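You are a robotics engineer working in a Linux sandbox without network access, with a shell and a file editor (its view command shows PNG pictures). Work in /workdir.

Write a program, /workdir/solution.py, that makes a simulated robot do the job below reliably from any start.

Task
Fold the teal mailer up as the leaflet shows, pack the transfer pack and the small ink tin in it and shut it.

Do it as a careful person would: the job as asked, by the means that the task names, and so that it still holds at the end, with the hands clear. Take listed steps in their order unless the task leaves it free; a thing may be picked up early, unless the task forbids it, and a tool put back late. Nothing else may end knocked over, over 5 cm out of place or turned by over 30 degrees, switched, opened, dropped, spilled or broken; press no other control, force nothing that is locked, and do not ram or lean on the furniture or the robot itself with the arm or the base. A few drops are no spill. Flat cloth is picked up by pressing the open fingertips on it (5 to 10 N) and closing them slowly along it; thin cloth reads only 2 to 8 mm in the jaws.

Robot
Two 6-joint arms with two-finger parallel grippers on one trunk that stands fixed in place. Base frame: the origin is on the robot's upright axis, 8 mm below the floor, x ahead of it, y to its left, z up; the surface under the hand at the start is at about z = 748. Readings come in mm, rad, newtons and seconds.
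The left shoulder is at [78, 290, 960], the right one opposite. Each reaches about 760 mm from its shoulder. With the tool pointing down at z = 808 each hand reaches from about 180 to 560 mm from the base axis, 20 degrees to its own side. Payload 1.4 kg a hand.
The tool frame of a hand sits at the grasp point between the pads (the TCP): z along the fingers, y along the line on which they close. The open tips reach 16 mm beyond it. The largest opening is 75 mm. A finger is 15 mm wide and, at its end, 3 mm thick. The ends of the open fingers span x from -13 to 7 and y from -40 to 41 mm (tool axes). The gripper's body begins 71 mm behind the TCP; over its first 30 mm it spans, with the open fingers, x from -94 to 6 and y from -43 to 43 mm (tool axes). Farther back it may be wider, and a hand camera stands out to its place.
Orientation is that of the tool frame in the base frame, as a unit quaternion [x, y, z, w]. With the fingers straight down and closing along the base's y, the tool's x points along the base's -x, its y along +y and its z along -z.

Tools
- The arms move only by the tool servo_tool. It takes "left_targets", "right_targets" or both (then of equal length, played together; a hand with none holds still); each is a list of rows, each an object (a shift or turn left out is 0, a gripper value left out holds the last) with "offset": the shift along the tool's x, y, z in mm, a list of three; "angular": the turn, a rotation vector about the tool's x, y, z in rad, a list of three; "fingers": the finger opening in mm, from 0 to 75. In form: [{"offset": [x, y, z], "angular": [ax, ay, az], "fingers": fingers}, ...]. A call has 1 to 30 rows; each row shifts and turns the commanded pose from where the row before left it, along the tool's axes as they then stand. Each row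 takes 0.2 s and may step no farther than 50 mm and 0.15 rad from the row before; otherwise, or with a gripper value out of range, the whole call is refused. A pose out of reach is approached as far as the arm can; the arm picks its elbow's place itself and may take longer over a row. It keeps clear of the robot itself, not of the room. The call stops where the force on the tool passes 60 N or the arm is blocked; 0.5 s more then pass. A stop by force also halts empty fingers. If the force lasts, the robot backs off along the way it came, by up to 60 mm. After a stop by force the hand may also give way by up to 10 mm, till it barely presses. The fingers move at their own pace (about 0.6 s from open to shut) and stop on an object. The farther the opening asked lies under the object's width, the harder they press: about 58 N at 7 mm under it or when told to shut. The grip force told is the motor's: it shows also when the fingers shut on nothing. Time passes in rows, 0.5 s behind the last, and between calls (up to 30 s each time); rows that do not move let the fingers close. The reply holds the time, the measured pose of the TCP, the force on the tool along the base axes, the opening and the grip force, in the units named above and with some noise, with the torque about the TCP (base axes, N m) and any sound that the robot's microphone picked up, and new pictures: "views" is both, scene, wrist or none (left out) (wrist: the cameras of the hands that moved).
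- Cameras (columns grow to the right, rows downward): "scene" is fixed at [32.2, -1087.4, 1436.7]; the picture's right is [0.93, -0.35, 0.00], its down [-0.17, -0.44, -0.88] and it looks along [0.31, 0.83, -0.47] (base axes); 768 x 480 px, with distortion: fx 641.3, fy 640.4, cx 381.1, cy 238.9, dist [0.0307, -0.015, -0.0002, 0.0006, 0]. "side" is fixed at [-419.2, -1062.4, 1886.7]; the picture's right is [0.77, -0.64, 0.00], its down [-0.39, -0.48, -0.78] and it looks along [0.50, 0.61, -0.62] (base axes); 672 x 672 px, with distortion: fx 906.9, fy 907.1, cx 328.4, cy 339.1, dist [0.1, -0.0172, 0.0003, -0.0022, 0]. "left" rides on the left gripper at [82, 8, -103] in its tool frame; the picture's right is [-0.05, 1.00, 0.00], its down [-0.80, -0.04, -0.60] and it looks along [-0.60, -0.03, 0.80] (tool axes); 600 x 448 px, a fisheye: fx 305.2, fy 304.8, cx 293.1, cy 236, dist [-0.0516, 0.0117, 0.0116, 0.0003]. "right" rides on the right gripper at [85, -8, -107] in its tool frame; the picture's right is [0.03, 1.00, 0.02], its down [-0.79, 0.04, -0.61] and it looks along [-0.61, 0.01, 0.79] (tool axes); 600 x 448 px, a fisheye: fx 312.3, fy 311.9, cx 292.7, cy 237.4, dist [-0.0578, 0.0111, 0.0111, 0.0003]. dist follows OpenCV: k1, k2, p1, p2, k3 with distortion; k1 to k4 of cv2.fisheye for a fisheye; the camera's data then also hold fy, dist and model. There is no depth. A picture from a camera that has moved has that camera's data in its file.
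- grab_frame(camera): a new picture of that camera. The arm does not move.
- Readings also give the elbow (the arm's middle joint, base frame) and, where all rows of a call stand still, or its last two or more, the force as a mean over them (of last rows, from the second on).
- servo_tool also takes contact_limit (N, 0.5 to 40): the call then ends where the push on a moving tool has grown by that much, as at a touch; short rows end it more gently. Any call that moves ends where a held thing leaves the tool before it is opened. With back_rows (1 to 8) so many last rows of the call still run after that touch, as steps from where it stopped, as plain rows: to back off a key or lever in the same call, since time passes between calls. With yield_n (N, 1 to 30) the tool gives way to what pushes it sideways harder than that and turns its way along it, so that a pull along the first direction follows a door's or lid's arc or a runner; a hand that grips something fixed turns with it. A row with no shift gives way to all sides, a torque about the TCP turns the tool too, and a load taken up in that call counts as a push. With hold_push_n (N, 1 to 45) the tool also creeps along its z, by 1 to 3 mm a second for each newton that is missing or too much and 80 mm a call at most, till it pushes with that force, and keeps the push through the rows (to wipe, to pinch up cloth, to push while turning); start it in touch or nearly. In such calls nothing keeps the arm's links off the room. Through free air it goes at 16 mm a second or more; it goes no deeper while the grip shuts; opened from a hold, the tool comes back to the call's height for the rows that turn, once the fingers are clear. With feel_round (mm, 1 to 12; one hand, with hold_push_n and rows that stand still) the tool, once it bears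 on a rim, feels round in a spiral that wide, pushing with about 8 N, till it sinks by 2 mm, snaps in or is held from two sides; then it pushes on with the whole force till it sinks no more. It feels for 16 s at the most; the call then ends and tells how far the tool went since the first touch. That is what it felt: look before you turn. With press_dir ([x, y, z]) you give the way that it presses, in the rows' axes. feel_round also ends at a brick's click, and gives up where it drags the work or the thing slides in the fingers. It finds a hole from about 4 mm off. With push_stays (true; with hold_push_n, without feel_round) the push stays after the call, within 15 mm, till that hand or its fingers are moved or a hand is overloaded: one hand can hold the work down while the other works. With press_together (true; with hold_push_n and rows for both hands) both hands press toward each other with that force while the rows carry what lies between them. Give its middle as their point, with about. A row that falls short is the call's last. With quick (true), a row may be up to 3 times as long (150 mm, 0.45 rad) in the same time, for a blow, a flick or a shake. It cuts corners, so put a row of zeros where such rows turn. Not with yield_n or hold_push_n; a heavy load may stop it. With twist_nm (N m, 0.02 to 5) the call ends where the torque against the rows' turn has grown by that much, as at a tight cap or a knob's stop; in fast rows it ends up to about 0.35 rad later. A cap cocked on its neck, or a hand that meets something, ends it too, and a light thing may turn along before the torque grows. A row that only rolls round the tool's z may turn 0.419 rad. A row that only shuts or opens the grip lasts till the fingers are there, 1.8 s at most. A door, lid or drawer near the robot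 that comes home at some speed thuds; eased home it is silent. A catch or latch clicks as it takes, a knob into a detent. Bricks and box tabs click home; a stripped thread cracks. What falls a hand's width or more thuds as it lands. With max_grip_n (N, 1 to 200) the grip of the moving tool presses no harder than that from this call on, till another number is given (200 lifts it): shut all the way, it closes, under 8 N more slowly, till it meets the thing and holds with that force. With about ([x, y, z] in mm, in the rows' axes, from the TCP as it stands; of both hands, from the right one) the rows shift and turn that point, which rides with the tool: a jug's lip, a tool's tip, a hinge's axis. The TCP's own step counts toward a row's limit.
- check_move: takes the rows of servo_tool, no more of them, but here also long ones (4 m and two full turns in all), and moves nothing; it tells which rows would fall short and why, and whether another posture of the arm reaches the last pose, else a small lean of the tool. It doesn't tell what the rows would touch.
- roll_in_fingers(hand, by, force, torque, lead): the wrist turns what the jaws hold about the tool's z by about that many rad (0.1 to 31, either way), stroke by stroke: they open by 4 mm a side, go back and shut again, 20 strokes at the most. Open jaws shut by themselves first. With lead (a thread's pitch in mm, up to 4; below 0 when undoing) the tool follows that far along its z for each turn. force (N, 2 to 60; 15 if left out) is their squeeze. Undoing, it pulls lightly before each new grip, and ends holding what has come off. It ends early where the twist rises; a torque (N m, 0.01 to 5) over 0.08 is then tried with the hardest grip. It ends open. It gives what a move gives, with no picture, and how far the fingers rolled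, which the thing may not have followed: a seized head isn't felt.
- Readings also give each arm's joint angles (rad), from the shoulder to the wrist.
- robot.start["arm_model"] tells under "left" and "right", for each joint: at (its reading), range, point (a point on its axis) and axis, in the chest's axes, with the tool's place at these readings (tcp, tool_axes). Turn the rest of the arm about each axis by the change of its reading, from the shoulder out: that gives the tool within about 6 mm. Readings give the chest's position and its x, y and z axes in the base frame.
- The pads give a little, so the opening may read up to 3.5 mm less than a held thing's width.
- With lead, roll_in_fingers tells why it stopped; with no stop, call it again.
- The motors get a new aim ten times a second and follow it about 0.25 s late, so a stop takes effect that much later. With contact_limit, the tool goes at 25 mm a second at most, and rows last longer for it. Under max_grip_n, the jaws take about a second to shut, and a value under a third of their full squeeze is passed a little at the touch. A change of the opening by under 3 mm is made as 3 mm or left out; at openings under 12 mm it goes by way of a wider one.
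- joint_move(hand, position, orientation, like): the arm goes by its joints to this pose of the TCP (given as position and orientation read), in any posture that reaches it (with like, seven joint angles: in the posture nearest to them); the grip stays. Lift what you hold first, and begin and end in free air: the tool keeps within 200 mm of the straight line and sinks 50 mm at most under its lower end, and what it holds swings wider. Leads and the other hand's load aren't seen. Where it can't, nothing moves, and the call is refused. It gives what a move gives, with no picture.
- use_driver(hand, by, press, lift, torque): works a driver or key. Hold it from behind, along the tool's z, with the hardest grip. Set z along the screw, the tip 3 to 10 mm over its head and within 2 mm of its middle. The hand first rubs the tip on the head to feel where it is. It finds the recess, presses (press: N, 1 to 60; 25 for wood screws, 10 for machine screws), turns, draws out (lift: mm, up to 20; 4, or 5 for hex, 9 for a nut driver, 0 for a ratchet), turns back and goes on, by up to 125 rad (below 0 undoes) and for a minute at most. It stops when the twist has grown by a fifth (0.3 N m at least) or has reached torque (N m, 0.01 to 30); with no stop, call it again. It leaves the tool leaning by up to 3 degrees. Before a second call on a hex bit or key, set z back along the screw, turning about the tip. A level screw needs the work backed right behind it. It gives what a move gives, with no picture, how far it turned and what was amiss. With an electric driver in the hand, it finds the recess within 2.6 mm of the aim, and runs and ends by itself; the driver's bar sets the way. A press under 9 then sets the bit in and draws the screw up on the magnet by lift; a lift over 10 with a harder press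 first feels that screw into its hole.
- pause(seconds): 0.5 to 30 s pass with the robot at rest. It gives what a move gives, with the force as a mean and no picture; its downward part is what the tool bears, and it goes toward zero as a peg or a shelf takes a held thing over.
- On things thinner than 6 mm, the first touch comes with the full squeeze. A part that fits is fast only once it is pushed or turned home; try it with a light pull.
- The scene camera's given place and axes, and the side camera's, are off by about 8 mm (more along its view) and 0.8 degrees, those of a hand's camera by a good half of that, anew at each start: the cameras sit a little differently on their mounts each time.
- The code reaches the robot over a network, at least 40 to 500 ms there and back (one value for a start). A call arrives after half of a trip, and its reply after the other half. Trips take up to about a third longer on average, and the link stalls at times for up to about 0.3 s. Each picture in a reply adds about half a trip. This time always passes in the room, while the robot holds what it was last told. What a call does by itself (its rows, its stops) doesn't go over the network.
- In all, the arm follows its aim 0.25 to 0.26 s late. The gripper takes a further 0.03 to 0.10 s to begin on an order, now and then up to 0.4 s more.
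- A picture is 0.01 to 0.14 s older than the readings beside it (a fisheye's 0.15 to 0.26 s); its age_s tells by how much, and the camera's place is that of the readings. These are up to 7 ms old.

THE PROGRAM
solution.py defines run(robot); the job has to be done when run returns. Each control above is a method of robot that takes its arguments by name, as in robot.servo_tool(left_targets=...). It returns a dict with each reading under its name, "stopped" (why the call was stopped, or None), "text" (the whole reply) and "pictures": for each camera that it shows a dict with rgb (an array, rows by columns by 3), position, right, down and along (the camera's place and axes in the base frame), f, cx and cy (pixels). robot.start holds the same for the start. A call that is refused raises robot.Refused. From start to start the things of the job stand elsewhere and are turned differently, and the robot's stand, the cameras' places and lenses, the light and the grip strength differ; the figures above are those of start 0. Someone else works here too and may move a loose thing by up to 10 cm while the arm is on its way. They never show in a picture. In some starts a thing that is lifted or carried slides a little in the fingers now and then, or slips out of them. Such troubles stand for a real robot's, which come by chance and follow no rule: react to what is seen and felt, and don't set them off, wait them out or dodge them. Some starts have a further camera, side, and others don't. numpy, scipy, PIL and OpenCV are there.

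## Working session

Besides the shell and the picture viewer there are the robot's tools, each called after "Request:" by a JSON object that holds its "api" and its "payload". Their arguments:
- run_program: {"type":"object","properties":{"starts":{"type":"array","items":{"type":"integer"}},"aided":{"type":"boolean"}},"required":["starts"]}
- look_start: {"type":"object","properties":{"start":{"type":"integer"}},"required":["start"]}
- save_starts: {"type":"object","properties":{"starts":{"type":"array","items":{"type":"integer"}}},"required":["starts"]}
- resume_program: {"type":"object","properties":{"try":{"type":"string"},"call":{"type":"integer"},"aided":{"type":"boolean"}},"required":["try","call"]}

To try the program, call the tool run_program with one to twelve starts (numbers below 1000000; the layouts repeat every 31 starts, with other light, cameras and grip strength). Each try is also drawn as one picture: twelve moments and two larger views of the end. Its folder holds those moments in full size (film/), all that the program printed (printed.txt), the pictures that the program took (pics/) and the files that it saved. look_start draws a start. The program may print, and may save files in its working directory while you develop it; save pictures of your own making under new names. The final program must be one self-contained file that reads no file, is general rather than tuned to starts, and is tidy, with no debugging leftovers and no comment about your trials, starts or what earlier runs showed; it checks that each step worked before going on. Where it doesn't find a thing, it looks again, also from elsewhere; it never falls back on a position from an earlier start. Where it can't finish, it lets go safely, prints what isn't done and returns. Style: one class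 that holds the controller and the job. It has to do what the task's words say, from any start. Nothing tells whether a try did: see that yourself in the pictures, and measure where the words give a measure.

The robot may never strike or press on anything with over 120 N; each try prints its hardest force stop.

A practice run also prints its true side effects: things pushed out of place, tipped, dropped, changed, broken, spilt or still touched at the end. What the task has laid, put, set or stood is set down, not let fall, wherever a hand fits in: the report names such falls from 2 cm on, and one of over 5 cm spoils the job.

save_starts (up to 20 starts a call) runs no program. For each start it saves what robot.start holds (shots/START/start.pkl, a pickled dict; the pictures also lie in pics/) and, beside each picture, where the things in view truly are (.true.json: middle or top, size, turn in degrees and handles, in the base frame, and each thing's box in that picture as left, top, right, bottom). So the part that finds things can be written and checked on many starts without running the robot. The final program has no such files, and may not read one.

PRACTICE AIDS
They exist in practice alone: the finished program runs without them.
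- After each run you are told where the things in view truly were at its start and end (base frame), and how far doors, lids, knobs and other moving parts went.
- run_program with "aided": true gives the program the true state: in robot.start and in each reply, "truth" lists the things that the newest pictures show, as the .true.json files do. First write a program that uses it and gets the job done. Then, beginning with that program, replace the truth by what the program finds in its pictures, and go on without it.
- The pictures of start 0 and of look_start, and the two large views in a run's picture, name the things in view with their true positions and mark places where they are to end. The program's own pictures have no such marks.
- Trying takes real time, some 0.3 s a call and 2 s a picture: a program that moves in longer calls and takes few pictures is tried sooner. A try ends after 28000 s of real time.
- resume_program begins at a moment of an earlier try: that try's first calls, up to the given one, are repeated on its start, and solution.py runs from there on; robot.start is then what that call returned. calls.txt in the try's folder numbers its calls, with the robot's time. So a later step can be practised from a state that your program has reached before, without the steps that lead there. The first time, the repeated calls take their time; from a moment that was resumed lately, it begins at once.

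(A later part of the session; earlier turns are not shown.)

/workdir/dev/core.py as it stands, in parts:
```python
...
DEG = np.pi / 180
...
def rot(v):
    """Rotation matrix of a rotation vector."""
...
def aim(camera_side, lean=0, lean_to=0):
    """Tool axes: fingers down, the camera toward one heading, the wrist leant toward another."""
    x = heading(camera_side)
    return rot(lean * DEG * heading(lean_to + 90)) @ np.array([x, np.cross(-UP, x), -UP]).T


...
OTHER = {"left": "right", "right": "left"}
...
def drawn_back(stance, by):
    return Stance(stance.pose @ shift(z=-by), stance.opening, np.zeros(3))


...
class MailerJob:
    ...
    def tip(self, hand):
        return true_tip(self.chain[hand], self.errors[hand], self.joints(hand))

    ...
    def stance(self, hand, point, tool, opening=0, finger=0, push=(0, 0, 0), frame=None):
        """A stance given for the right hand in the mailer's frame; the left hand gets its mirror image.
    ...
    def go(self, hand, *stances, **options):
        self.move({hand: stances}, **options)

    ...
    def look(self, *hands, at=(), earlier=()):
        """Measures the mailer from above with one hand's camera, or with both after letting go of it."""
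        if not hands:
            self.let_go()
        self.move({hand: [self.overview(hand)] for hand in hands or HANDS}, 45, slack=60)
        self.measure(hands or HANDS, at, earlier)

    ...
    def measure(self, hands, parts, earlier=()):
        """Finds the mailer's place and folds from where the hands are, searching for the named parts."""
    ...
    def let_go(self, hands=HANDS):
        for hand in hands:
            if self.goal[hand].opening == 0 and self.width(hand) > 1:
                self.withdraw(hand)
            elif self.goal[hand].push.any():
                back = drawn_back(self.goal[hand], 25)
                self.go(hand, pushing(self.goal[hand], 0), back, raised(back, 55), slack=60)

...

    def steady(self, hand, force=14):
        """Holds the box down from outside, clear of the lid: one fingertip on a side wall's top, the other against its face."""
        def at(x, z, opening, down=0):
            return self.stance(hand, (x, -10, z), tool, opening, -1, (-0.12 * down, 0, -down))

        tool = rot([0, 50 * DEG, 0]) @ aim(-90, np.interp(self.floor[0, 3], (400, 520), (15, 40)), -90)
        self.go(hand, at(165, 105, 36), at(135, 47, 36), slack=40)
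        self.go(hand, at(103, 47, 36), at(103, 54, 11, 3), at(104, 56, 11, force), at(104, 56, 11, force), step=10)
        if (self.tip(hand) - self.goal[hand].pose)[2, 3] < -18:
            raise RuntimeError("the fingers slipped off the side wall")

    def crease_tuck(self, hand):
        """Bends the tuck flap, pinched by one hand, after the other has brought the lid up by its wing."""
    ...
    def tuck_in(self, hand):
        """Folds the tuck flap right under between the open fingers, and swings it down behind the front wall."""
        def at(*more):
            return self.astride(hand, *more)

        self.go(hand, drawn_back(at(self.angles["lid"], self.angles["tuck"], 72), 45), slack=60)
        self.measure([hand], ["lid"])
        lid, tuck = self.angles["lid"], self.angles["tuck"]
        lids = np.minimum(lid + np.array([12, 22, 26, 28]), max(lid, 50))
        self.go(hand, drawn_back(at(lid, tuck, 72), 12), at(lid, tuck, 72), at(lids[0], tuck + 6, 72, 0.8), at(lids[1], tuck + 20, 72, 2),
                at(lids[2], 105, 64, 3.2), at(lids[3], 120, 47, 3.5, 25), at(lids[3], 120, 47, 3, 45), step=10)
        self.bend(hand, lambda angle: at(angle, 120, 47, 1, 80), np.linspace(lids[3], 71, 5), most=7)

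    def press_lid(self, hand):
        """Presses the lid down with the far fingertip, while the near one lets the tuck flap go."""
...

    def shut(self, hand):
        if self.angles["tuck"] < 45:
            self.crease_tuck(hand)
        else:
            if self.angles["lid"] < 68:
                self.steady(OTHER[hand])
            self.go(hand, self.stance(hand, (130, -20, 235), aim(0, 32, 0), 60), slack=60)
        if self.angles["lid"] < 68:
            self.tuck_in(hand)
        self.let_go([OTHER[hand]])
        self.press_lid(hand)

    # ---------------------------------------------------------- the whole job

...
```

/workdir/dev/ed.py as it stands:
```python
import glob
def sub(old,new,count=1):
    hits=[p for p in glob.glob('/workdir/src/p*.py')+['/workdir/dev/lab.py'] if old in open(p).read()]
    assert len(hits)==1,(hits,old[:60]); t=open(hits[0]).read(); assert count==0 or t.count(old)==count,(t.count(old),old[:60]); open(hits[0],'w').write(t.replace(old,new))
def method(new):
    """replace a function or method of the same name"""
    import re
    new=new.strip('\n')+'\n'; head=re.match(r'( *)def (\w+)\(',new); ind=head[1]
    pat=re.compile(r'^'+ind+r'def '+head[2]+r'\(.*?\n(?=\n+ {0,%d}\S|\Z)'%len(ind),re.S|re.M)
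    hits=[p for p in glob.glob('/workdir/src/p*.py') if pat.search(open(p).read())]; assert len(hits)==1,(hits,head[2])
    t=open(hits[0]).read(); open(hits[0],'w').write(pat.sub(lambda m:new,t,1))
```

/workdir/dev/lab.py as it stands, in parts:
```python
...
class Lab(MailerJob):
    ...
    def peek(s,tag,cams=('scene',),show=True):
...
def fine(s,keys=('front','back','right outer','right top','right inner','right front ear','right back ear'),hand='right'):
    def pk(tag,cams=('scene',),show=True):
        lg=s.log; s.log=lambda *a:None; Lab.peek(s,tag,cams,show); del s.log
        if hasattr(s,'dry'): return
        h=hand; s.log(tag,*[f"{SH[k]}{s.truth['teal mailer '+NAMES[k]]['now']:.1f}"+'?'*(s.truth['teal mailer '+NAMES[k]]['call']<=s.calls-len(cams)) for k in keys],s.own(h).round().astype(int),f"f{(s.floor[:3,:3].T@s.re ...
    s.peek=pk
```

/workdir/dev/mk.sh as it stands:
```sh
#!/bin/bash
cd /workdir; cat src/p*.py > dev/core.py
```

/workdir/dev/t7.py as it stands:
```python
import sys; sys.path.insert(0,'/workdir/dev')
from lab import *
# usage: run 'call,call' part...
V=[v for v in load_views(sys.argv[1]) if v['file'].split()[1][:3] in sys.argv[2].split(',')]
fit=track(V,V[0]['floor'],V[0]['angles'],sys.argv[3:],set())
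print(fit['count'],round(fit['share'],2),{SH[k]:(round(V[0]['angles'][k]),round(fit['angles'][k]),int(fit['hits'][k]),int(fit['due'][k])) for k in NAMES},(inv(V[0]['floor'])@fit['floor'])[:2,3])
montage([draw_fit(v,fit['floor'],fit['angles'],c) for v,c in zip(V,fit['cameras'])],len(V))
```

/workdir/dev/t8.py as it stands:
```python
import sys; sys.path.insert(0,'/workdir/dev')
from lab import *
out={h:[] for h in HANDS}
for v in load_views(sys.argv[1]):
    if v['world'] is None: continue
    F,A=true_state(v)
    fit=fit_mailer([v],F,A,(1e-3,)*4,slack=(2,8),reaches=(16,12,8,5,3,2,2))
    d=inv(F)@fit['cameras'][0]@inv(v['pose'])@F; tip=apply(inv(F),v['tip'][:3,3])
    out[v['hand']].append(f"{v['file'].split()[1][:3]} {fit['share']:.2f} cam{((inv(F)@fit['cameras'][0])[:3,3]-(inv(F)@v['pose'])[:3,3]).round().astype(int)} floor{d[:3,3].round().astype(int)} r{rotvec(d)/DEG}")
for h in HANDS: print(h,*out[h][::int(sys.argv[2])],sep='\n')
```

```bash
cd /workdir && sed -n 1,175p src/p20_vision.py
```

```text
# ------------------------------------------------------------------ pictures

AGAINST_ROOM, CUT_EDGE, SHADE_STEP = range(3)         # how a panel's edge shows
GRID_CORNER, CELL = np.array([0.0, -850.0]), 6.0      # the grid in which the table is charted


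def camera_pose(picture):
    u, _, vt = np.linalg.svd(np.array([picture["right"], picture["down"], picture["along"]], float).T)
    return pose(u @ vt, picture["position"])


def project(view, points, camera=None):
    c = apply(inv(view["pose"] if camera is None else camera), points)
    d = view["dist"]
    if view["model"] == "fisheye":
        r = np.maximum(np.hypot(c[..., 0], c[..., 1]), 1e-9)
        angle = np.arctan2(r, c[..., 2])
        a2 = np.minimum(angle, 1.4) ** 2
        scale = angle * (1 + a2 * (d[0] + a2 * (d[1] + a2 * (d[2] + a2 * d[3])))) / r
        x, y = c[..., 0] * scale, c[..., 1] * scale
    else:
        z = np.maximum(c[..., 2], 1.0)
        a, b = c[..., 0] / z, c[..., 1] / z
        r2 = np.minimum(a * a + b * b, 1.5)
        k = 1 + r2 * (d[0] + r2 * (d[1] + r2 * d[4]))
        x = a * k + 2 * d[2] * a * b + d[3] * (r2 + 2 * a * a)
        y = b * k + d[2] * (r2 + 2 * b * b) + 2 * d[3] * a * b
    return np.clip(np.stack([view["f"] * x + view["cx"], view["fy"] * y + view["cy"]], -1), -1e4, 1e4)


def sample(image, uv):
    """Values of an image at an array of pixel positions; zero outside it."""
    grid = uv.astype(np.float32).reshape(len(uv), -1, 2)
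    return cv2.remap(image, grid[..., 0], grid[..., 1], cv2.INTER_LINEAR).reshape(uv.shape[:-1] + image.shape[2:])


def white_balance(picture):
    """Gains that take out a hand camera's colour cast, going by the grey gripper at the bottom of its picture."""
    grey = picture["rgb"][-53:-8, 230:370].reshape(-1, 3).astype(np.float32)
    gains = (1.02, 1.0, 0.95) / (1 + grey[grey.sum(1) <= np.percentile(grey.sum(1), 90)].mean(0))
    return gains / gains.mean()


def make_view(picture, gains, camera, hulls=(), balls=()):
    """A picture ready for measuring: its colours, its tealness, and where the robot doesn't hide it."""
    view = {k: picture[k] for k in ("f", "fy", "cx", "cy", "dist", "model")}
    rgb = cv2.GaussianBlur((picture["rgb"] * gains).astype(np.float32), (0, 0), 0.7)
    chroma = rgb[..., 1] + rgb[..., 2] - 2 * rgb[..., 0]
    view.update(pose=camera, rgb=rgb, chroma=chroma, teal=chroma / (rgb.sum(-1) + 20))
    clear = np.zeros(rgb.shape[:2], np.uint8)
    clear[3:-3, 3:-3] = 1
    if view["model"] == "fisheye":
        rows, columns = np.indices(clear.shape)
        clear[np.hypot(columns - view["cx"], rows - view["cy"]) > 1.02 * view["f"]] = 0
    for hull in hulls:
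        dense = np.concatenate([(s * hull[:, None] + (1 - s) * hull[None]).reshape(-1, 3) for s in (0.25, 0.5)])
        cv2.fillConvexPoly(clear, cv2.convexHull(project(view, dense).astype(np.int32)), 0)
    for *centre, radius in balls:
        ahead = apply(inv(camera), centre)
        if ahead[2] > 0:
            u, v = project(view, centre)
            cv2.circle(clear, (int(u), int(v)), int(view["f"] * np.arcsin(min(1, radius / np.linalg.norm(ahead)))), 0, -1)
    view["clear"] = cv2.erode(clear, np.ones((11, 11), np.uint8)).astype(np.float32)
    view["evidence"] = view["clear"] * np.where(view["teal"] > 0.24, 1, np.where(rgb.sum(-1) > 230, -1, -0.4)).astype(np.float32)
    return view


def outline_in(view, poses, numbers=np.arange(len(EDGE_PANEL))):
    """The edge samples that should show: numbers, points in the blank, pixels, normals, and how each shows."""
    eye = view["pose"][:3, 3]
    t = np.array(list(poses.values()))[EDGE_PANEL[numbers]]
    back = eye - np.einsum("nij,nj->ni", t[:, :3, :3], EDGE_POINT[numbers]) - t[:, :3, 3]
    distance, facing = np.linalg.norm(back, axis=1), (unit(back) * t[:, :3, 2]).sum(1)
    local = EDGE_POINT[numbers] + np.sign(facing)[:, None] * HALF_CARD * UP
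    points = np.einsum("nij,nj->ni", t[:, :3, :3], local) + t[:, :3, 3]
    out = np.einsum("nij,nj->ni", t[:, :3, :3], EDGE_OUT[numbers])
    along = np.cross(t[:, :3, 2], out)
    aside = unit(np.cross(along, points - eye))
    aside *= (np.sign((aside * out).sum(1)) * distance / view["f"])[:, None]
    probes = np.r_[points - 2.5 * aside, points + 0.7 * aside, points + 3 * aside + 2 * unit(aside)]
    within, *beyond = (card_depth(poses, eye, probes).reshape(3, -1) - 1) * distance
    kind = np.where(np.min(beyond, 0) == np.inf, AGAINST_ROOM, np.where((unit(back) * out).sum(1) > 0.25, CUT_EDGE, SHADE_STEP))
    shown = (np.abs(facing) > 0.12) & (np.min(beyond, 0) > 12) & (np.abs(within) < np.where(kind == AGAINST_ROOM, np.inf, 14))
    uv = project(view, points)
    tangent = project(view, points + along) - uv
    normal = unit(np.c_[tangent[:, 1], -tangent[:, 0]])
    normal *= np.sign(((project(view, points + aside) - uv) * normal).sum(1))[:, None]
    shown &= sample(view["clear"], uv) > 0.99
    return numbers[shown], local[shown], uv[shown], normal[shown], kind[shown]


def find_edges(view, uv, normal, kind, reach):
    """Along each normal, the offset in pixels to where a panel's teal ends; NaN where it doesn't."""
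    if not len(uv):
        return np.zeros(0)
    s, kind = np.arange(-reach - 3, reach + 3.01, 0.5), kind[:, None]
    grid = uv[:, None] + s[None, :, None] * normal[:, None]
    teal, chroma, clear = (sample(view[k], grid) for k in ("teal", "chroma", "clear"))
    drop = chroma[:, 5:-7] - chroma[:, 7:-5]
    drop = np.where(kind == SHADE_STEP, np.abs(drop), drop)
    ends = np.where(kind == AGAINST_ROOM, teal[:, 12:] < 0.45 * teal[:, :-12],
                    (drop > 3 + 0.08 * chroma[:, 6:-6]) & (np.abs(s[6:-6]) <= 5))
    score = drop * ends * (teal[:, :-12] > 0.2) * (clear[:, 12:] > 0.99) * (1 - 0.5 * np.abs(s[6:-6]) / reach)
    rows, k = np.arange(len(uv)), np.clip(score.argmax(1), 1, drop.shape[1] - 2)
    a, b, c = drop[rows, k - 1], drop[rows, k], drop[rows, k + 1]
    offset = s[k + 6] + 0.25 * np.clip((a - c) / np.minimum(a - 2 * b + c, -1e-3), -2, 2)
    return np.where(score[rows, k] > 3, offset, np.nan)


def fit_mailer(views, floor, angles, spread, loose=None, slack=(0.35, 1.6), reaches=(12, 8, 5, 3, 2)):
    """Pulls the model's outline onto the pictures' edges.

    spread: how far the floor may be off (x, y, z, yaw); loose: the same for creases, by name;
    slack: the same for each camera (degrees, mm).
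    """
    loose = loose or {}
    own = 4 + len(loose)
    sigma = np.r_[spread, list(loose.values()), np.tile([slack[0] * DEG] * 3 + [slack[1]] * 3 + [0.3], len(views))]

    def state(z):
        x = z * sigma
        bent = {**angles, **{name: angles[name] + a for name, a in zip(loose, x[4:own])}}
        rest = x[own:].reshape(-1, 7)
        return floor @ flat_pose(*x[:4]), bent, [v["pose"] @ twist(r) for v, r in zip(views, rest)], rest[:, 6]

    def misses(z, found):
        where, bent, cameras, bleed = state(z)
        poses = np.array(list(panel_poses(where, bent).values()))
        parts = []
        for view, camera, b, (numbers, local, target, normal) in zip(views, cameras, bleed, found):
            t = poses[EDGE_PANEL[numbers]]
            points = np.einsum("nij,nj->ni", t[:, :3, :3], local) + t[:, :3, 3]
            parts.append(((project(view, points, camera) - target) * normal).sum(1) + b)
        return np.concatenate(parts)

    z, eye = np.zeros(len(sigma)), np.eye(len(sigma))
    for reach in reaches:
        where, bent, cameras, _ = state(z)
        poses, found, expected = panel_poses(where, bent), [], []
        for view, camera in zip(views, cameras):
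            numbers, local, uv, normal, kind = outline_in({**view, "pose": camera}, poses)
            offset = find_edges(view, uv, normal, kind, reach)
            ok = np.isfinite(offset)
            found.append((numbers[ok], local[ok], uv[ok] + offset[ok, None] * normal[ok], normal[ok]))
            expected.append(numbers[ok | (kind != SHADE_STEP)])
        scale = max(0.7, reach / 4)
        for _ in range(3):
            r = misses(z, found)
            j = np.array([(misses(z + 1e-3 * e, found) - r) / 1e-3 for e in eye]).T
            step = np.zeros(len(z))
            for _ in range(4):
                w = 1 / (scale ** 2 + (r + j @ step) ** 2) / 2
                information = j.T @ (j * w[:, None]) + eye
                step = -np.linalg.solve(information, j.T @ (w * r) + z)
            z = z + step
    where, bent, cameras, _ = state(z)
    matched = np.concatenate([f[0] for f in found])[np.abs(misses(z, found)) < 1.6]
    hits, due = (np.bincount(EDGE_PANEL[n], minlength=len(PANELS)) for n in (matched, np.concatenate(expected)))
    covariance = np.linalg.inv(information) * np.outer(sigma, sigma)
    return {"floor": where, "angles": bent, "cameras": cameras, "covariance": covariance,
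            "hits": dict(zip(PANELS, hits)), "due": dict(zip(PANELS, due)),
            "count": hits.sum(), "share": hits.sum() / max(due.sum(), 1)}


def table_grid(z, cell):
    """Points of the table's plane in front of the robot, rows along x and columns along y."""
    x, y = np.meshgrid(np.arange(0, 1100, cell), np.arange(0, 1600, cell), indexing="ij")
    return np.stack([x + GRID_CORNER[0], y + GRID_CORNER[1], np.full(x.shape, z)], -1)


def search_blank(view, z):
    """The flat blank's best rough place in a picture, and how much of it is seen there (0 to 1)."""
    grid, half = table_grid(z, CELL), 54
```

```bash
cd /tmp && python3 /workdir/dev/t7.py 127_start6 164 "right front ear" && cp /workdir/v/a.png /tmp/a1.png && python3 /workdir/dev/t7.py 127_start6 264,265 front "right front ear" "left front ear" && python3 -c "
import cv2,numpy as np
cv2.imwrite('/workdir/v/a.png',np.hstack([cv2.imread('/tmp/a1.png'),cv2.imread('/workdir/v/a.png')]))"; ls /workdir/dev; ls /workdir/runs | wc -l
```

```text
176 0.93 {'B': (0, 0, 3, 3), 'F': (0, 0, 30, 30), 'lid': (0, 0, 2, 3), 'tuck': (0, 0, 13, 14), 'Lbe': (0, 0, 0, 0), 'Lfe': (0, 0, 18, 18), 'Lo': (0, 0, 1, 1), 'Lt': (0, 0, 0, 0), 'Li': (0, 0, 15, 16), 'Lw': (94, 93, 2, 4), 'Rbe': (0, 0, 18, 18), 'Rfe': (40, 26, 5, 6), 'Ro': (0, 0, 5, 8), 'Rt': (0, 0, 0, 0), 'Ri': (0, 0, 22, 22), 'Rw': (92, 91, 42, 46)} [ 8.6 -0.6]
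388 0.72 {'B': (0, 0, 7, 8), 'F': (89, 117, 76, 149), 'lid': (0, 0, 4, 4), 'tuck': (0, 0, 14, 14), 'Lbe': (0, 0, 36, 36), 'Lfe': (-36, -32, 13, 42), 'Lo': (0, 0, 6, 8), 'Lt': (0, 0, 0, 0), 'Li': (0, 0, 38, 40), 'Lw': (95, 93, 44, 51), 'Rbe': (0, 0, 36, 36), 'Rfe': (-36, -3, 15, 39), 'Ro': (0, 0, 20, 23), 'Rt': (0, 0, 0, 0), 'Ri': (0, 0, 64, 72), 'Rw': (92, 89, 12, 14)} [5.9 8.4]
__pycache__
base.py
c1.py
c2.py
c3.py
c4.py
c5.py
c6.py
cam.py
chart20.pkl
charts.pkl
chk.py
core.py
dry.py
ed.py
exp.py
fit0.py
from.txt
kin.py
lab.py
m1.py
mk.sh
mont.py
old
p.py
place.py
r1.py
r2.py
r3.py
r4.py
r5.py
r6.py
r7.py
t1.py
t10.py
t11.py
t12.py
t13.py
t14.py
t15.py
t16.py
t17.py
t18.py
t19.py
t2.py
t20.py
t21.py
t22.py
t3.py
t4.py
t5.py
t6.py
t7.py
t8.py
t9.py
tools_summary.py
whole.py
window.py
x_crank.py
x_ear.py
x_front.py
x_front2.py
x_pry.py
x_zfold.py
157
```

View /workdir/v/a.png

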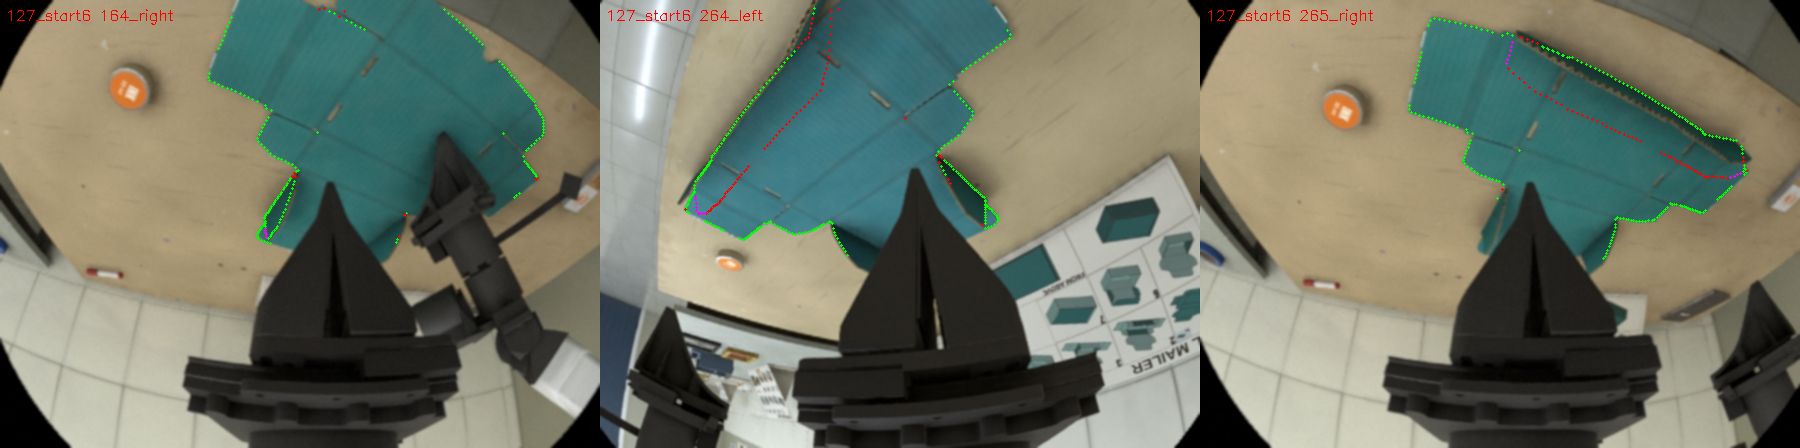

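```bash
cd /tmp && ls /workdir/runs/127_start10 | grep -E "^v(34|57|59)" | tr '\n' ' '; cat > /workdir/dev/multi.sh <<'E'
#!/bin/bash
# multi.sh "run calls parts;..." : several tracker fits side by side
cd /tmp; rm -f /tmp/part*.png /workdir/v/a.png; i=0
for a in "$@"; do eval python3 /workdir/dev/t7.py $a | sed -E "s/'[A-Za-z]+': \(0, 0, [0-9]+, [0-9]+\),? ?//g; s/[',]//g"; cp /workdir/v/a.png /tmp/part$i.png; i=$((i+1)); done
python3 - <<'P'
import cv2,glob,numpy as np
ims=[x for f in sorted(glob.glob('/tmp/part*.png')) for im in [cv2.imread(f)] for x in np.split(im,im.shape[1]//600,1)]
c=3 if len(ims)!=4 else 2; c=min(c,len(ims)); ims+=[ims[0]*0]*(-len(ims)%c)
cv2.imwrite('/workdir/v/a.png',np.vstack([np.hstack(ims[i:i+c]) for i in range(0,len(ims),c)]))
P
E
chmod +x /workdir/dev/multi.sh; /workdir/dev/multi.sh "127_start10 345,348 'right wall'" "127_start10 578 lid" "127_start10 598 lid"; head -3 /workdir/dev/t8.py /workdir/dev/t9.py /workdir/dev/t1[0-8].py | grep -v "^import\|^from\|^$" | cut -c1-150
```

```text
v345_right.pkl v348_right.pkl v578_left.pkl v591_left.pkl v592_right.pkl v598_left.pkl 84 0.38 {B: (88 92 2 6) F: (88 93 7 24) lid: (-38 -38 3 10) tuck: (0 -34 5 25) Lbe: (95 95 3 4) Lfe: (87 87 1 3) Lw: (97 100 37 54) Rbe: (95 95 0 20) Rfe: (86 86 0 0) Rw: (96 87 2 33)} [ -2.3 -27.4]
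43 0.52 {B: (90 89 0 0) F: (90 89 6 25) lid: (3 -2 0 0) tuck: (66 87 30 43) Lbe: (90 90 0 0) Lfe: (90 90 0 0) Lo: (90 90 0 0) Lt: (90 90 0 0) Li: (90 90 0 0) Lw: (91 96 6 13) Rbe: (90 90 0 0) Rfe: (90 90 0 0) Ro: (90 91 0 0) Rt: (90 90 1 2) Ri: (90 90 0 0) Rw: (91 91 0 0)} [-13.1  -6.6]
60 0.62 {B: (90 89 0 0) F: (90 90 27 30) lid: (2 12 22 43) tuck: (60 19 3 11) Lbe: (90 90 0 0) Lfe: (90 90 0 0) Lo: (90 90 0 0) Lt: (90 90 0 0) Li: (90 90 0 0) Lw: (89 89 8 11) Rbe: (90 90 0 0) Rfe: (90 90 0 0) Ro: (90 90 0 1) Rt: (90 90 0 0) Ri: (90 90 0 0) Rw: (90 90 0 0)} [12.6 -1.2]
==> /workdir/dev/t8.py <==
out={h:[] for h in HANDS}
==> /workdir/dev/t9.py <==
def replay(run):
==> /workdir/dev/t10.py <==
for f in sorted(glob.glob(f'/workdir/runs/{sys.argv[1]}/v*_left.pkl')):
==> /workdir/dev/t11.py <==
ims=[]
==> /workdir/dev/t12.py <==
class R: start={}; Refused=KeyError
==> /workdir/dev/t13.py <==
class R: start={}; Refused=KeyError
==> /workdir/dev/t14.py <==
class R: start={}; Refused=KeyError
==> /workdir/dev/t15.py <==
C={}
==> /workdir/dev/t16.py <==
C,sh=pickle.load(open('/workdir/dev/charts.pkl','rb'))
==> /workdir/dev/t17.py <==
rng=np.random.default_rng(1); G=table_grid(0,CELL)
==> /workdir/dev/t18.py <==
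rng=np.random.default_rng(1); G=table_grid(0,CELL); tot=[]
```

View /workdir/v/a.png

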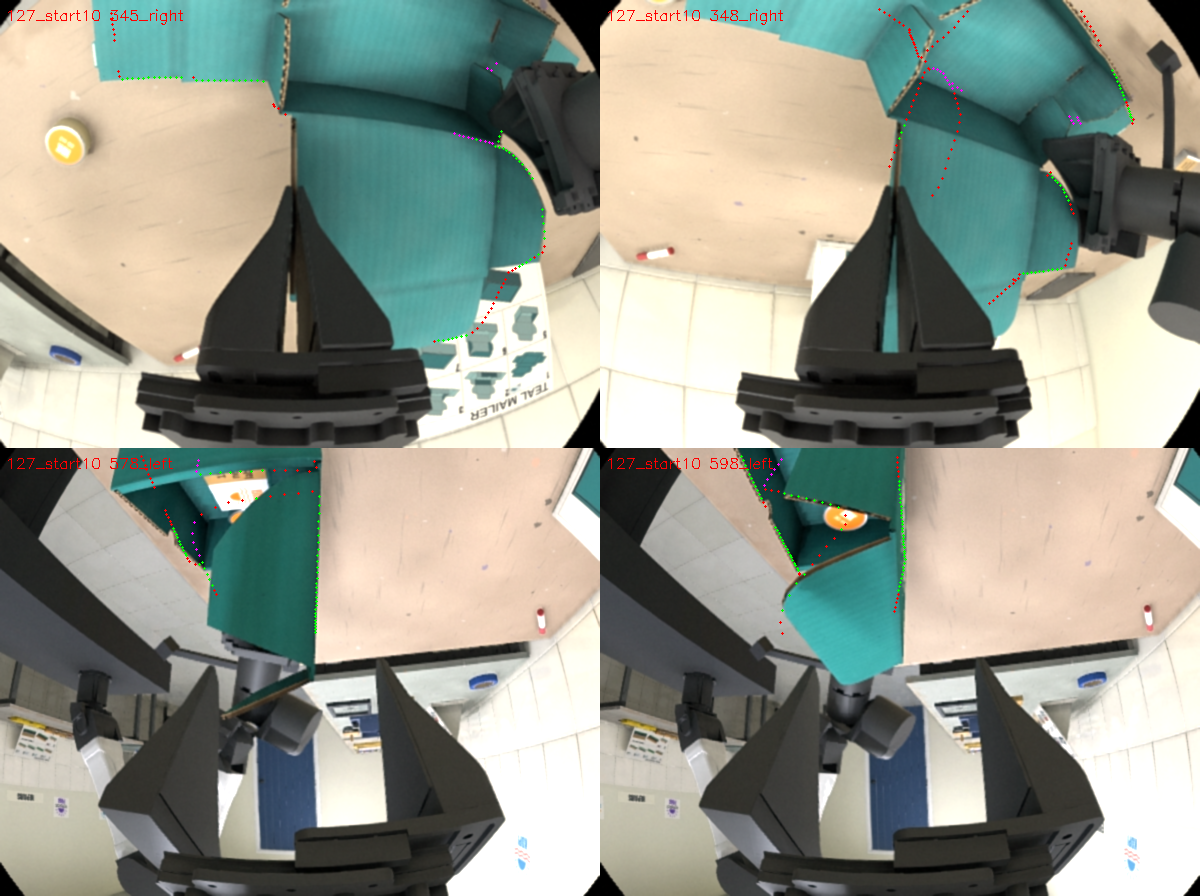

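```bash
cd /workdir; cat dev/t9.py; sed -n '/right back ear/,/LOST/p' runs/127_start10/log.txt | head; sed -n 325,348p runs/127_start10/calls.txt | cut -c1-140
```

```text
import sys; sys.path.insert(0,'/workdir/dev')
from lab import *
def replay(run):
    n=int(run.split('start')[1]); V=load_views(run); S=[v for v in V if v['tag']=='survey']
    class R: start=pickle.load(open(f'/workdir/shots/{n}/start.pkl','rb')); Refused=ValueError
    s=MailerJob(R); it=iter(S)
    def view(h): v=next(it); s.joints=lambda h:v['joints']; return {**v,'pose':s.camera(h,v['joints'],s.errors[h])}
    s.view=view; s.jump=s.look_out=lambda *a:None; s.survey(); return s,V
if __name__=='__main__':
  s,V=replay(sys.argv[1]); L=[v for v in V if v['tag']=='slide' and v['hand']=='left']; print(s.target[:2,3],yaw_of(s.target))
  pickle.dump((s.floor,s.target,s.ground,s.room),open('/workdir/dev/chart%s.pkl'%sys.argv[1].split('start')[1],'wb'))
  sh=[s.chain[h]['point'][0] for h in HANDS]; ims=[]
  for v in L[:3]:
    P=plan_strokes(v['floor'],s.target,sh,s.ground,s.room,CAGES&False); P=[(SEATS[list(n)],p) for n,p in P]
    print([(n[:,:2].astype(int).tolist(),p[-1][:2,3].astype(int).tolist(),round(yaw_of(p[-1]))) for n,p in P])
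    im=cv2.resize(np.dstack([(s.ground>0)*120+(s.ground>22)*60,(s.room>0)*120+(s.room>45)*60,(s.room>0)*120]).astype(np.uint8),None,fx=3,fy=3)
    px=lambda p:tuple(int(a) for a in ((p[:2]-GRID_CORNER)/2)[::-1])
    if P:
        for pl,c in((P[0][1][0],(0,0,0)),(P[0][1][-1],(255,255,255))):
            for p in apply(pl,EDGE_POINT): cv2.circle(im,px(p),1,c,-1)
        for pl in P[0][1]:
            for p in apply(pl,P[0][0][:,:3]): cv2.circle(im,px(p),3,(0,0,255),-1)
    ims.append(im[50:470,200:650])
  montage(ims,3)
>> crease right back ear
hold 310  | box[1 2] yaw0   
attempt 328 Rbe=95 | box[1 3] yaw0   
>> fold_side right
fold_side LOST 348 B=91 lid=-37 Lo=13 Lw=82 Rbe=90 Rw=57 | box[ 33 -23] yaw-9  ERR Lo-13 Lw+15 Rbe+5 Rw+39 0.38
325 622.4 s servo_tool
326 623.7 s pause
327 624.0 s grab_frame
328 624.5 s grab_frame
329 627.3 s servo_tool
330 628.4 s servo_tool
331 631.3 s servo_tool
332 634.4 s servo_tool
333 636.8 s servo_tool
334 640.1 s servo_tool
335 641.9 s servo_tool
336 643.9 s servo_tool
337 647.2 s servo_tool
338 649.6 s servo_tool
339 652.4 s servo_tool
340 654.4 s servo_tool
341 657.6 s servo_tool
342 659.0 s servo_tool
343 661.3 s servo_tool
344 662.6 s pause
345 662.9 s grab_frame
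346 665.3 s servo_tool
347 666.6 s pause
348 667.0 s grab_frame
```

```bash
cd /workdir; tail -14 runs/127_start13/log.txt; tail -9 runs/127_start14/log.txt; cat > solution.py <<'E'
import sys; sys.path.insert(0,'/workdir/dev')
from lab import *
@guarded
def run(robot):
    s=Lab(robot,'127_start10/c563'); fine(s,('lid','tuck','right wing','left wing'),'left'); s.auto=('scene',); s.show='all'
    s.peek=lambda *a,**k: Lab.peek(s,*a,**k)
    s.crease_tuck('left')
E
python3 dev/dry.py 2>&1 | grep -v "card\|SHELF\|arms 2"
```

```text
attempt 489  | box[2 1] yaw-1   
>> pack small ink tin
>> put_in small ink tin
attempt 508  | box[1 2] yaw-0   
filled 9632 [-29.  -1.  10.] [55.  2. 11.]
attempt 512  | box[1 1] yaw-0   
>> shut left
tuck_in 527 lid=3 tuck=64 | box[4 2] yaw0   
   KEY stopped in row 6 (right hand) the held thing left the tool; the commanded pose is now the measured one
attempt 540 tuck=60 | box[2 0] yaw-0  ERR tuck-6 
>> shut left
   KEY stopped in row 9 (right hand) the held thing left the tool; the commanded pose is now the measured one
tuck_in 547 lid=48 Rw=96 | box[-3  0] yaw-0  ERR Rw-7 
attempt 559  | box[3 2] yaw-0  ERR Rw-7 
attempt 546  | box[-1  2] yaw0   
filled 10128 [-30.  -4.  11.] [53. -2. 10.]
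attempt 550  | box[-2  2] yaw0   
>> shut left
tuck_in 565 B=90 lid=6 tuck=62 Rw=89 | box[-6  2] yaw-0   0.76
   KEY stopped in row 8 (right hand) the held thing left the tool; the commanded pose is now the measured one
attempt 578 Rw=93 | box[2 4] yaw0   
>> shut left
attempt 586  | box[0 1] yaw-0   
dry done
```

Request:
{"api": "resume_program", "payload": {"try": "127_start10", "call": 563, "aided": true}}

```text
start 10: the program ran to its end; ended at 1129 s after 24 calls; force stops 0; side effects: order box right side is still touched; order box right roll is still touched; picture: runs/128_start10/film.png
truly, at the start (base frame, mm): teal mailer middle [499.0, 16.0, 746.0], turned 21.0 degrees; transfer pack middle [363.0, 369.0, 753.0], turned 120.0 degrees; teal mailer inside top [498.0, 20.0, 748.0], turned 21.0 degrees; small ink tin middle [436.0, -328.0, 754.0], turned -145.0 degrees; teal mailer left inner wall middle [309.0, -57.0, 746.0], turned to 0.0 degrees (shut 90.0, open 0.0); teal mailer left wall top middle [341.0, -45.0, 746.0], turned to 0.0 degrees (shut 90.0, open 0.0); teal mailer left outer wall middle [373.0, -32.0, 746.0], turned to 0.0 degrees (shut 90.0, open 0.0); teal mailer left front ear middle [413.0, -115.0, 746.0], turned to -0.0 degrees (shut 90.0, open 0.0); teal mailer left back ear middle [347.0, 56.0, 746.0], turned to 0.0 degrees (shut 90.0, open 0.0); teal mailer front wall middle [532.0, -71.0, 746.0], turned to 0.0 degrees (shut 90.0, open 0.0); teal mailer left lid wing middle [325.0, 148.0, 746.0], turned to 0.0 degrees (shut 90.0, open 0.0); teal mailer back wall middle [466.0, 103.0, 746.0], turned to -0.0 degrees (shut 90.0, open 0.0); teal mailer tuck flap middle [402.0, 270.0, 746.0], turned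 to -0.0 degrees (shut 90.0, open 0.0); teal mailer lid middle [433.0, 188.0, 746.0], turned to -0.0 degrees (shut 90.0, open 0.0); teal mailer right front ear middle [651.0, -24.0, 746.0], turned to -0.0 degrees (shut 90.0, open 0.0); teal mailer right outer wall middle [625.0, 64.0, 746.0], turned to 0.0 degrees (shut 90.0, open 0.0)
truly, at the end (base frame, mm): teal mailer middle [419.0, -13.0, 752.0], turned -93.0 degrees; transfer pack middle [419.0, 16.0, 763.0], turned 87.0 degrees; teal mailer inside top [423.0, -14.0, 753.0], turned -93.0 degrees; small ink tin middle [415.0, -69.0, 759.0], turned -54.0 degrees; teal mailer right wall top middle [413.0, -117.0, 809.0], turned to 95.3 degrees (shut 90.0, open 0.0); teal mailer right front ear middle [379.0, -113.0, 777.0], turned to 89.5 degrees (shut 90.0, open 0.0); teal mailer right outer wall middle [413.0, -118.0, 778.0], turned to 89.5 degrees (shut 90.0, open 0.0); teal mailer right inner wall middle [414.0, -111.0, 778.0], turned to 84.1 degrees (shut 90.0, open 0.0); teal mailer right back ear middle [448.0, -117.0, 777.0], turned to 89.5 degrees (shut 90.0, open 0.0); teal mailer right lid wing middle [448.0, -114.0, 869.0], turned to 89.4 degrees (shut 90.0, open 0.0); teal mailer tuck flap middle [445.0, -25.0, 944.0], turned to 63.5 degrees (shut 90.0, open 0.0); teal mailer front wall middle [357.0, -12.0, 783.0], turned to 89.4 degrees (shut 90.0, open 0.0); teal mailer back wall middle [480.0, -18.0, 783.0], turned to 89.4 degrees (shut 90.0, open 0.0); teal mailer lid middle [476.0, -23.0, 874.0], turned to 5.1 degrees (shut 90.0, open 0.0); teal mailer left lid wing middle [457.0, 71.0, 878.0], turned to 88.5 degrees (shut 90.0, open 0.0); teal mailer left wall top middle [423.0, 83.0, 820.0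], turned to 87.2 degrees (shut 90.0, open 0.0)
truly, parts that move: teal mailer left inner wall turns from 90 (shut) to 0 (open) degrees: 0 at the start, -0.1 to 112.4 on the way, 92.1 at the end; teal mailer left wall top turns from 90 (shut) to 0 (open) degrees: 0 at the start, 0 to 97.9 on the way, 87.2 at the end; teal mailer left outer wall turns from 90 (shut) to 0 (open) degrees: 0 at the start, -0.1 to 90.4 on the way, 89.6 at the end; teal mailer left front ear turns from 90 (shut) to 0 (open) degrees: -0 at the start, -78.9 to 161.3 on the way, 89.5 at the end; teal mailer left back ear turns from 90 (shut) to 0 (open) degrees: 0 at the start, 0 to 172 on the way, 89.5 at the end; teal mailer front wall turns from 90 (shut) to 0 (open) degrees: 0 at the start, 0 to 161.8 on the way, 89.4 at the end; teal mailer left lid wing turns from 90 (shut) to 0 (open) degrees: 0 at the start, 0 to 172 on the way, 88.5 at the end; teal mailer back wall turns from 90 (shut) to 0 (open) degrees: -0 at the start, -0 to 92.2 on the way, 89.4 at the end
```

```bash
cd /workdir; ./L
```

```text
128_start10
1 pinch | lid=-36 Lbe=90 Lfe=90 Lo=90 Lt=87 Li=92 Lw=88 Rbe=90 Rt=87 Ri=92 Rw=88 | box[0 1 0] l[150 -21 173] e[0 -1 -2] f[1 -2 -1] r[93 60 202] e[1 -2 0] f[3 -8 -3] w50
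2 pinch | B=89 Ro=90 Rw=90 | box[0 1 0] l[150 -21 173] e[0 -1 -2] f[1 -2 -1] r[92 77 144] e[0 -1 0] f[0 0 0] w2 g59
3 crease_tuck | B=91 F=89 lid=14 Rfe=90 | box[1 3 0] yaw-1 l[150 -21 173] e[0 -1 -2] f[1 -2 -1] r[92 7 124] e[0 -1 -2] f[-1 2 0] w2 g59
4 crease_tuck | | box[1 3 0] yaw-1 l[150 20 250] e[0 0 0] f[0 -3 -2] w50 r[92 6 124] e[0 -1 -2] f[0 -1 0] w2 g59
5 pinch | | box[1 3 0] yaw-1 l[47 13 250] e[-1 -2 -1] f[3 -4 -3] w50 r[93 6 124] e[1 -1 -2] f[-2 0 0] w2 g59
6 pinch | | box[1 3 0] yaw-1 l[24 27 197] e[-1 -1 1] f[0 1 2] w2 g59 r[93 6 124] e[1 -2 -2] f[-1 1 0] w2 g59
7 withdraw | | box[1 3 0] yaw-1 l[24 27 197] e[-1 -1 1] f[1 0 2] w2 g59 r[92 7 124] e[0 -1 -2] f[0 0 -1] w2 g59
8 withdraw | | box[1 3 0] yaw-1 l[24 27 198] e[-1 -1 1] f[1 0 4] w2 g59 r[91 -33 156] e[-1 2 3] f[0 2 1] w23
9 steady | | box[1 3 0] l[24 27 198] e[-1 -1 1] f[0 -1 2] w2 g60 r[125 -11 59] e[2 -1 -2] f[1 -1 2] w36
10 steady | Rt=91 Ri=89 | box[1 4 1] yaw-1 l[24 27 198] e[-1 -1 1] f[0 -1 1] w2 g59 r[102 -12 53] e[1 -2 -7] f[-1 0 15] w17 g54
11 crease_tuck | B=89 lid=8 tuck=63 Rt=95 Ri=84 | box[1 7 3] yaw-2 tilt1 l[22 37 192] e[-3 -2 3] f[-1 -1 0] w2 g59 r[102 -11 53] e[2 -1 -8] f[1 -1 14] w16 g52
12 crease_tuck | lid=5 | box[1 7 6] yaw-2 tilt3 l[27 -14 255] e[2 -1 2] f[1 0 -2] w30 r[103 -12 53] e[2 -2 -7] f[1 -1 14] w16 g50
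```

View /workdir/v/m.png

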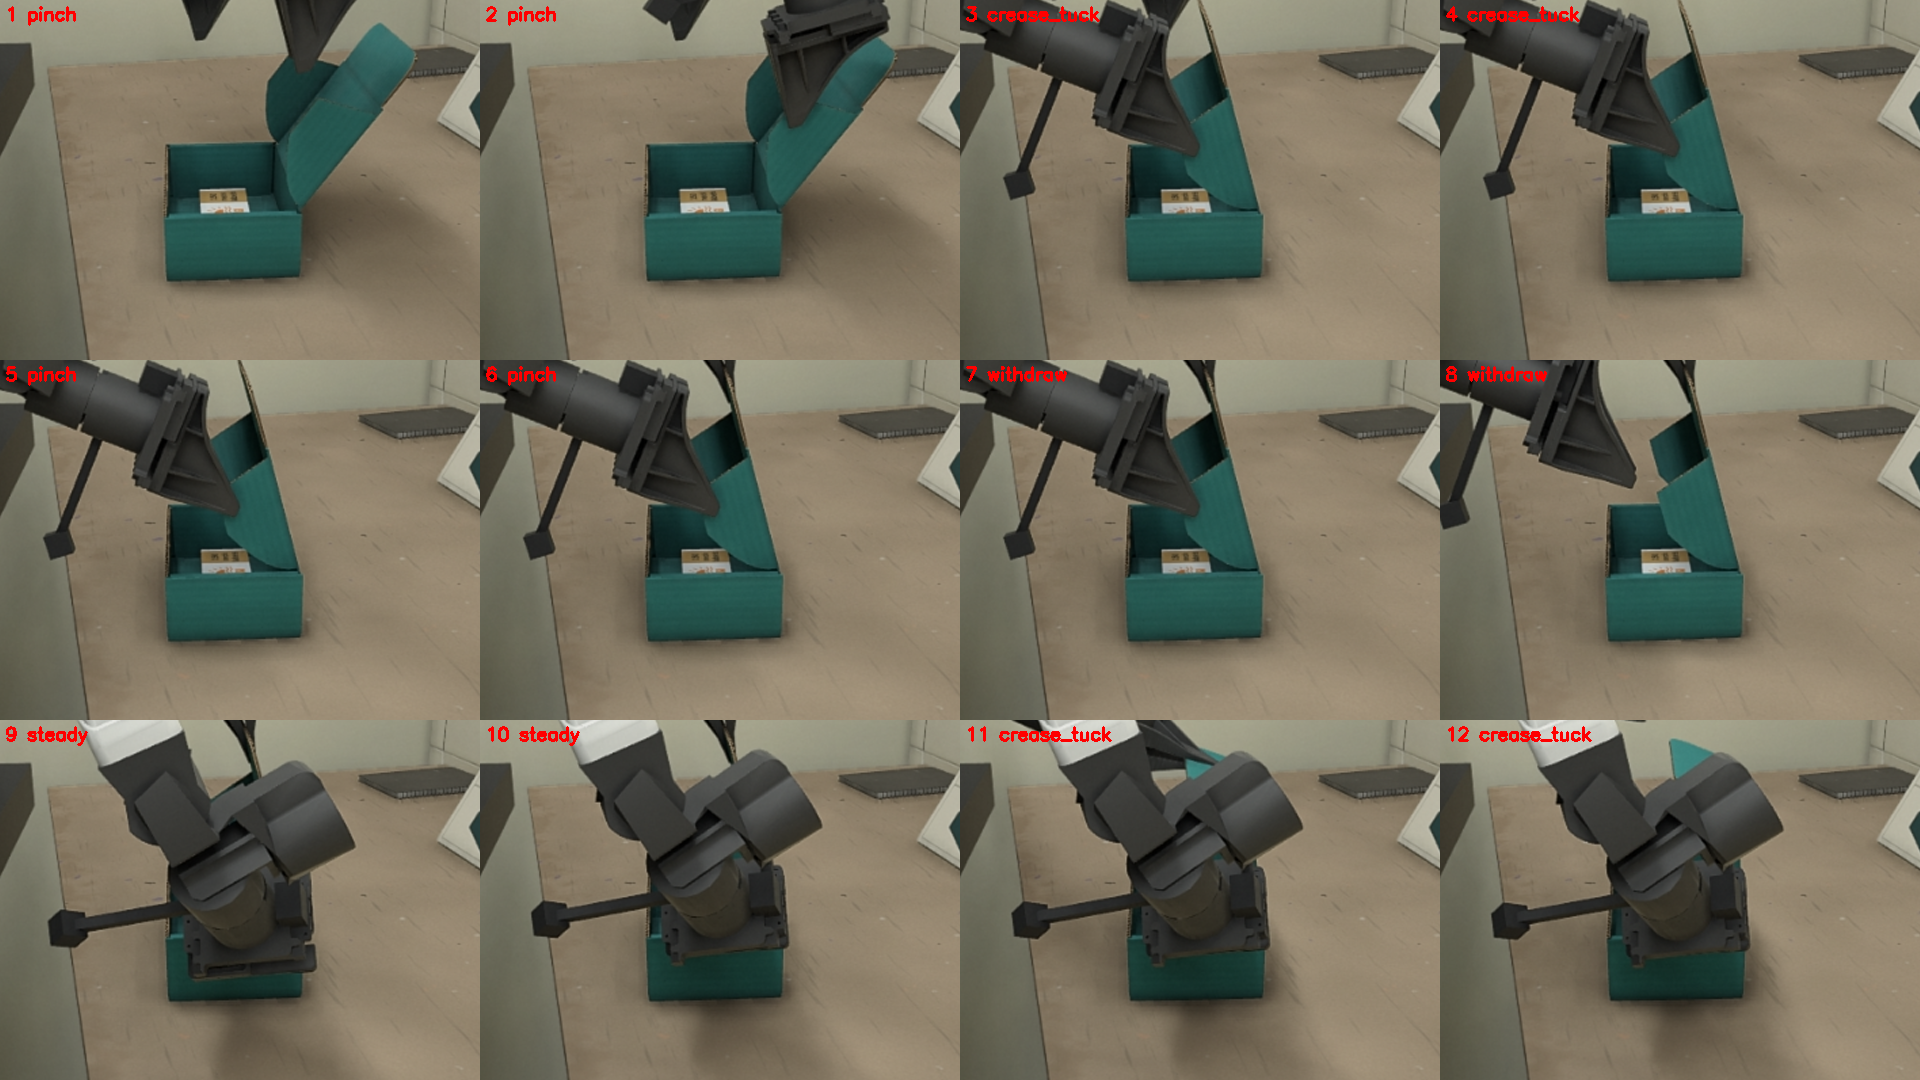

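```bash
cd /workdir; cat > /tmp/e.py <<'E'
import sys; sys.path.insert(0,'/workdir/dev')
from ed import *
method('''    def steady(self, hand, force=14):
        """Holds the box down from outside, clear of the lid: one fingertip on a side wall's top, the other against its face."""
        def at(x, z, inward=0, down=0):
            return self.stance(hand, (x, -10, z), tool, 22, -1, (-inward, 0, -down))

        tool = rot([0, 70 * DEG, 0]) @ aim(-90, np.interp(self.floor[0, 3], (400, 520), (15, 40)), -90)
        self.go(hand, at(175, 115), at(125, 56), slack=40)
        self.go(hand, at(103, 55, 0.5), at(102, 53, 0.8), at(102, 45, 1, 3), *[at(103, 45, force / 8, force)] * 2, step=8)
        if (self.tip(hand) - self.goal[hand].pose)[2, 3] < -18:
            raise RuntimeError("the fingers slipped off the side wall")
''')
sub('''        self.go(hand, drawn_back(at(self.angles["lid"], self.angles["tuck"], 72), 45), slack=60)
        self.measure([hand], ["lid"])
        lid, tuck = self.angles["lid"], self.angles["tuck"]
''','''        lid, tuck = self.angles["lid"], self.angles["tuck"]
        self.go(hand, drawn_back(at(lid, tuck, 72), 45), slack=60)
''')
method('''    def shut(self, hand):
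        if self.angles["lid"] < 68:
            if self.angles["tuck"] < 45:
                self.crease_tuck(hand)
            else:
                self.steady(OTHER[hand])
            self.look(hand, at=["lid"])
        self.go(hand, self.stance(hand, (130, -20, 235), aim(0, 32, 0), 60), slack=60)
        if self.angles["lid"] < 68:
            self.tuck_in(hand)
        self.let_go([OTHER[hand]])
        self.press_lid(hand)
''')
E
python3 /tmp/e.py; cat > solution.py <<'E'
import sys; sys.path.insert(0,'/workdir/dev')
from lab import *
@guarded
def run(robot):
    s=Lab(robot,'127_start10/c563'); s.auto=('scene',); s.show=(9,10,11,16,18,20,22,23)
    s.shut('left')
E
python3 dev/dry.py 2>&1 | grep -v "card\|SHELF\|arms 2"
```

```text
dry done
```

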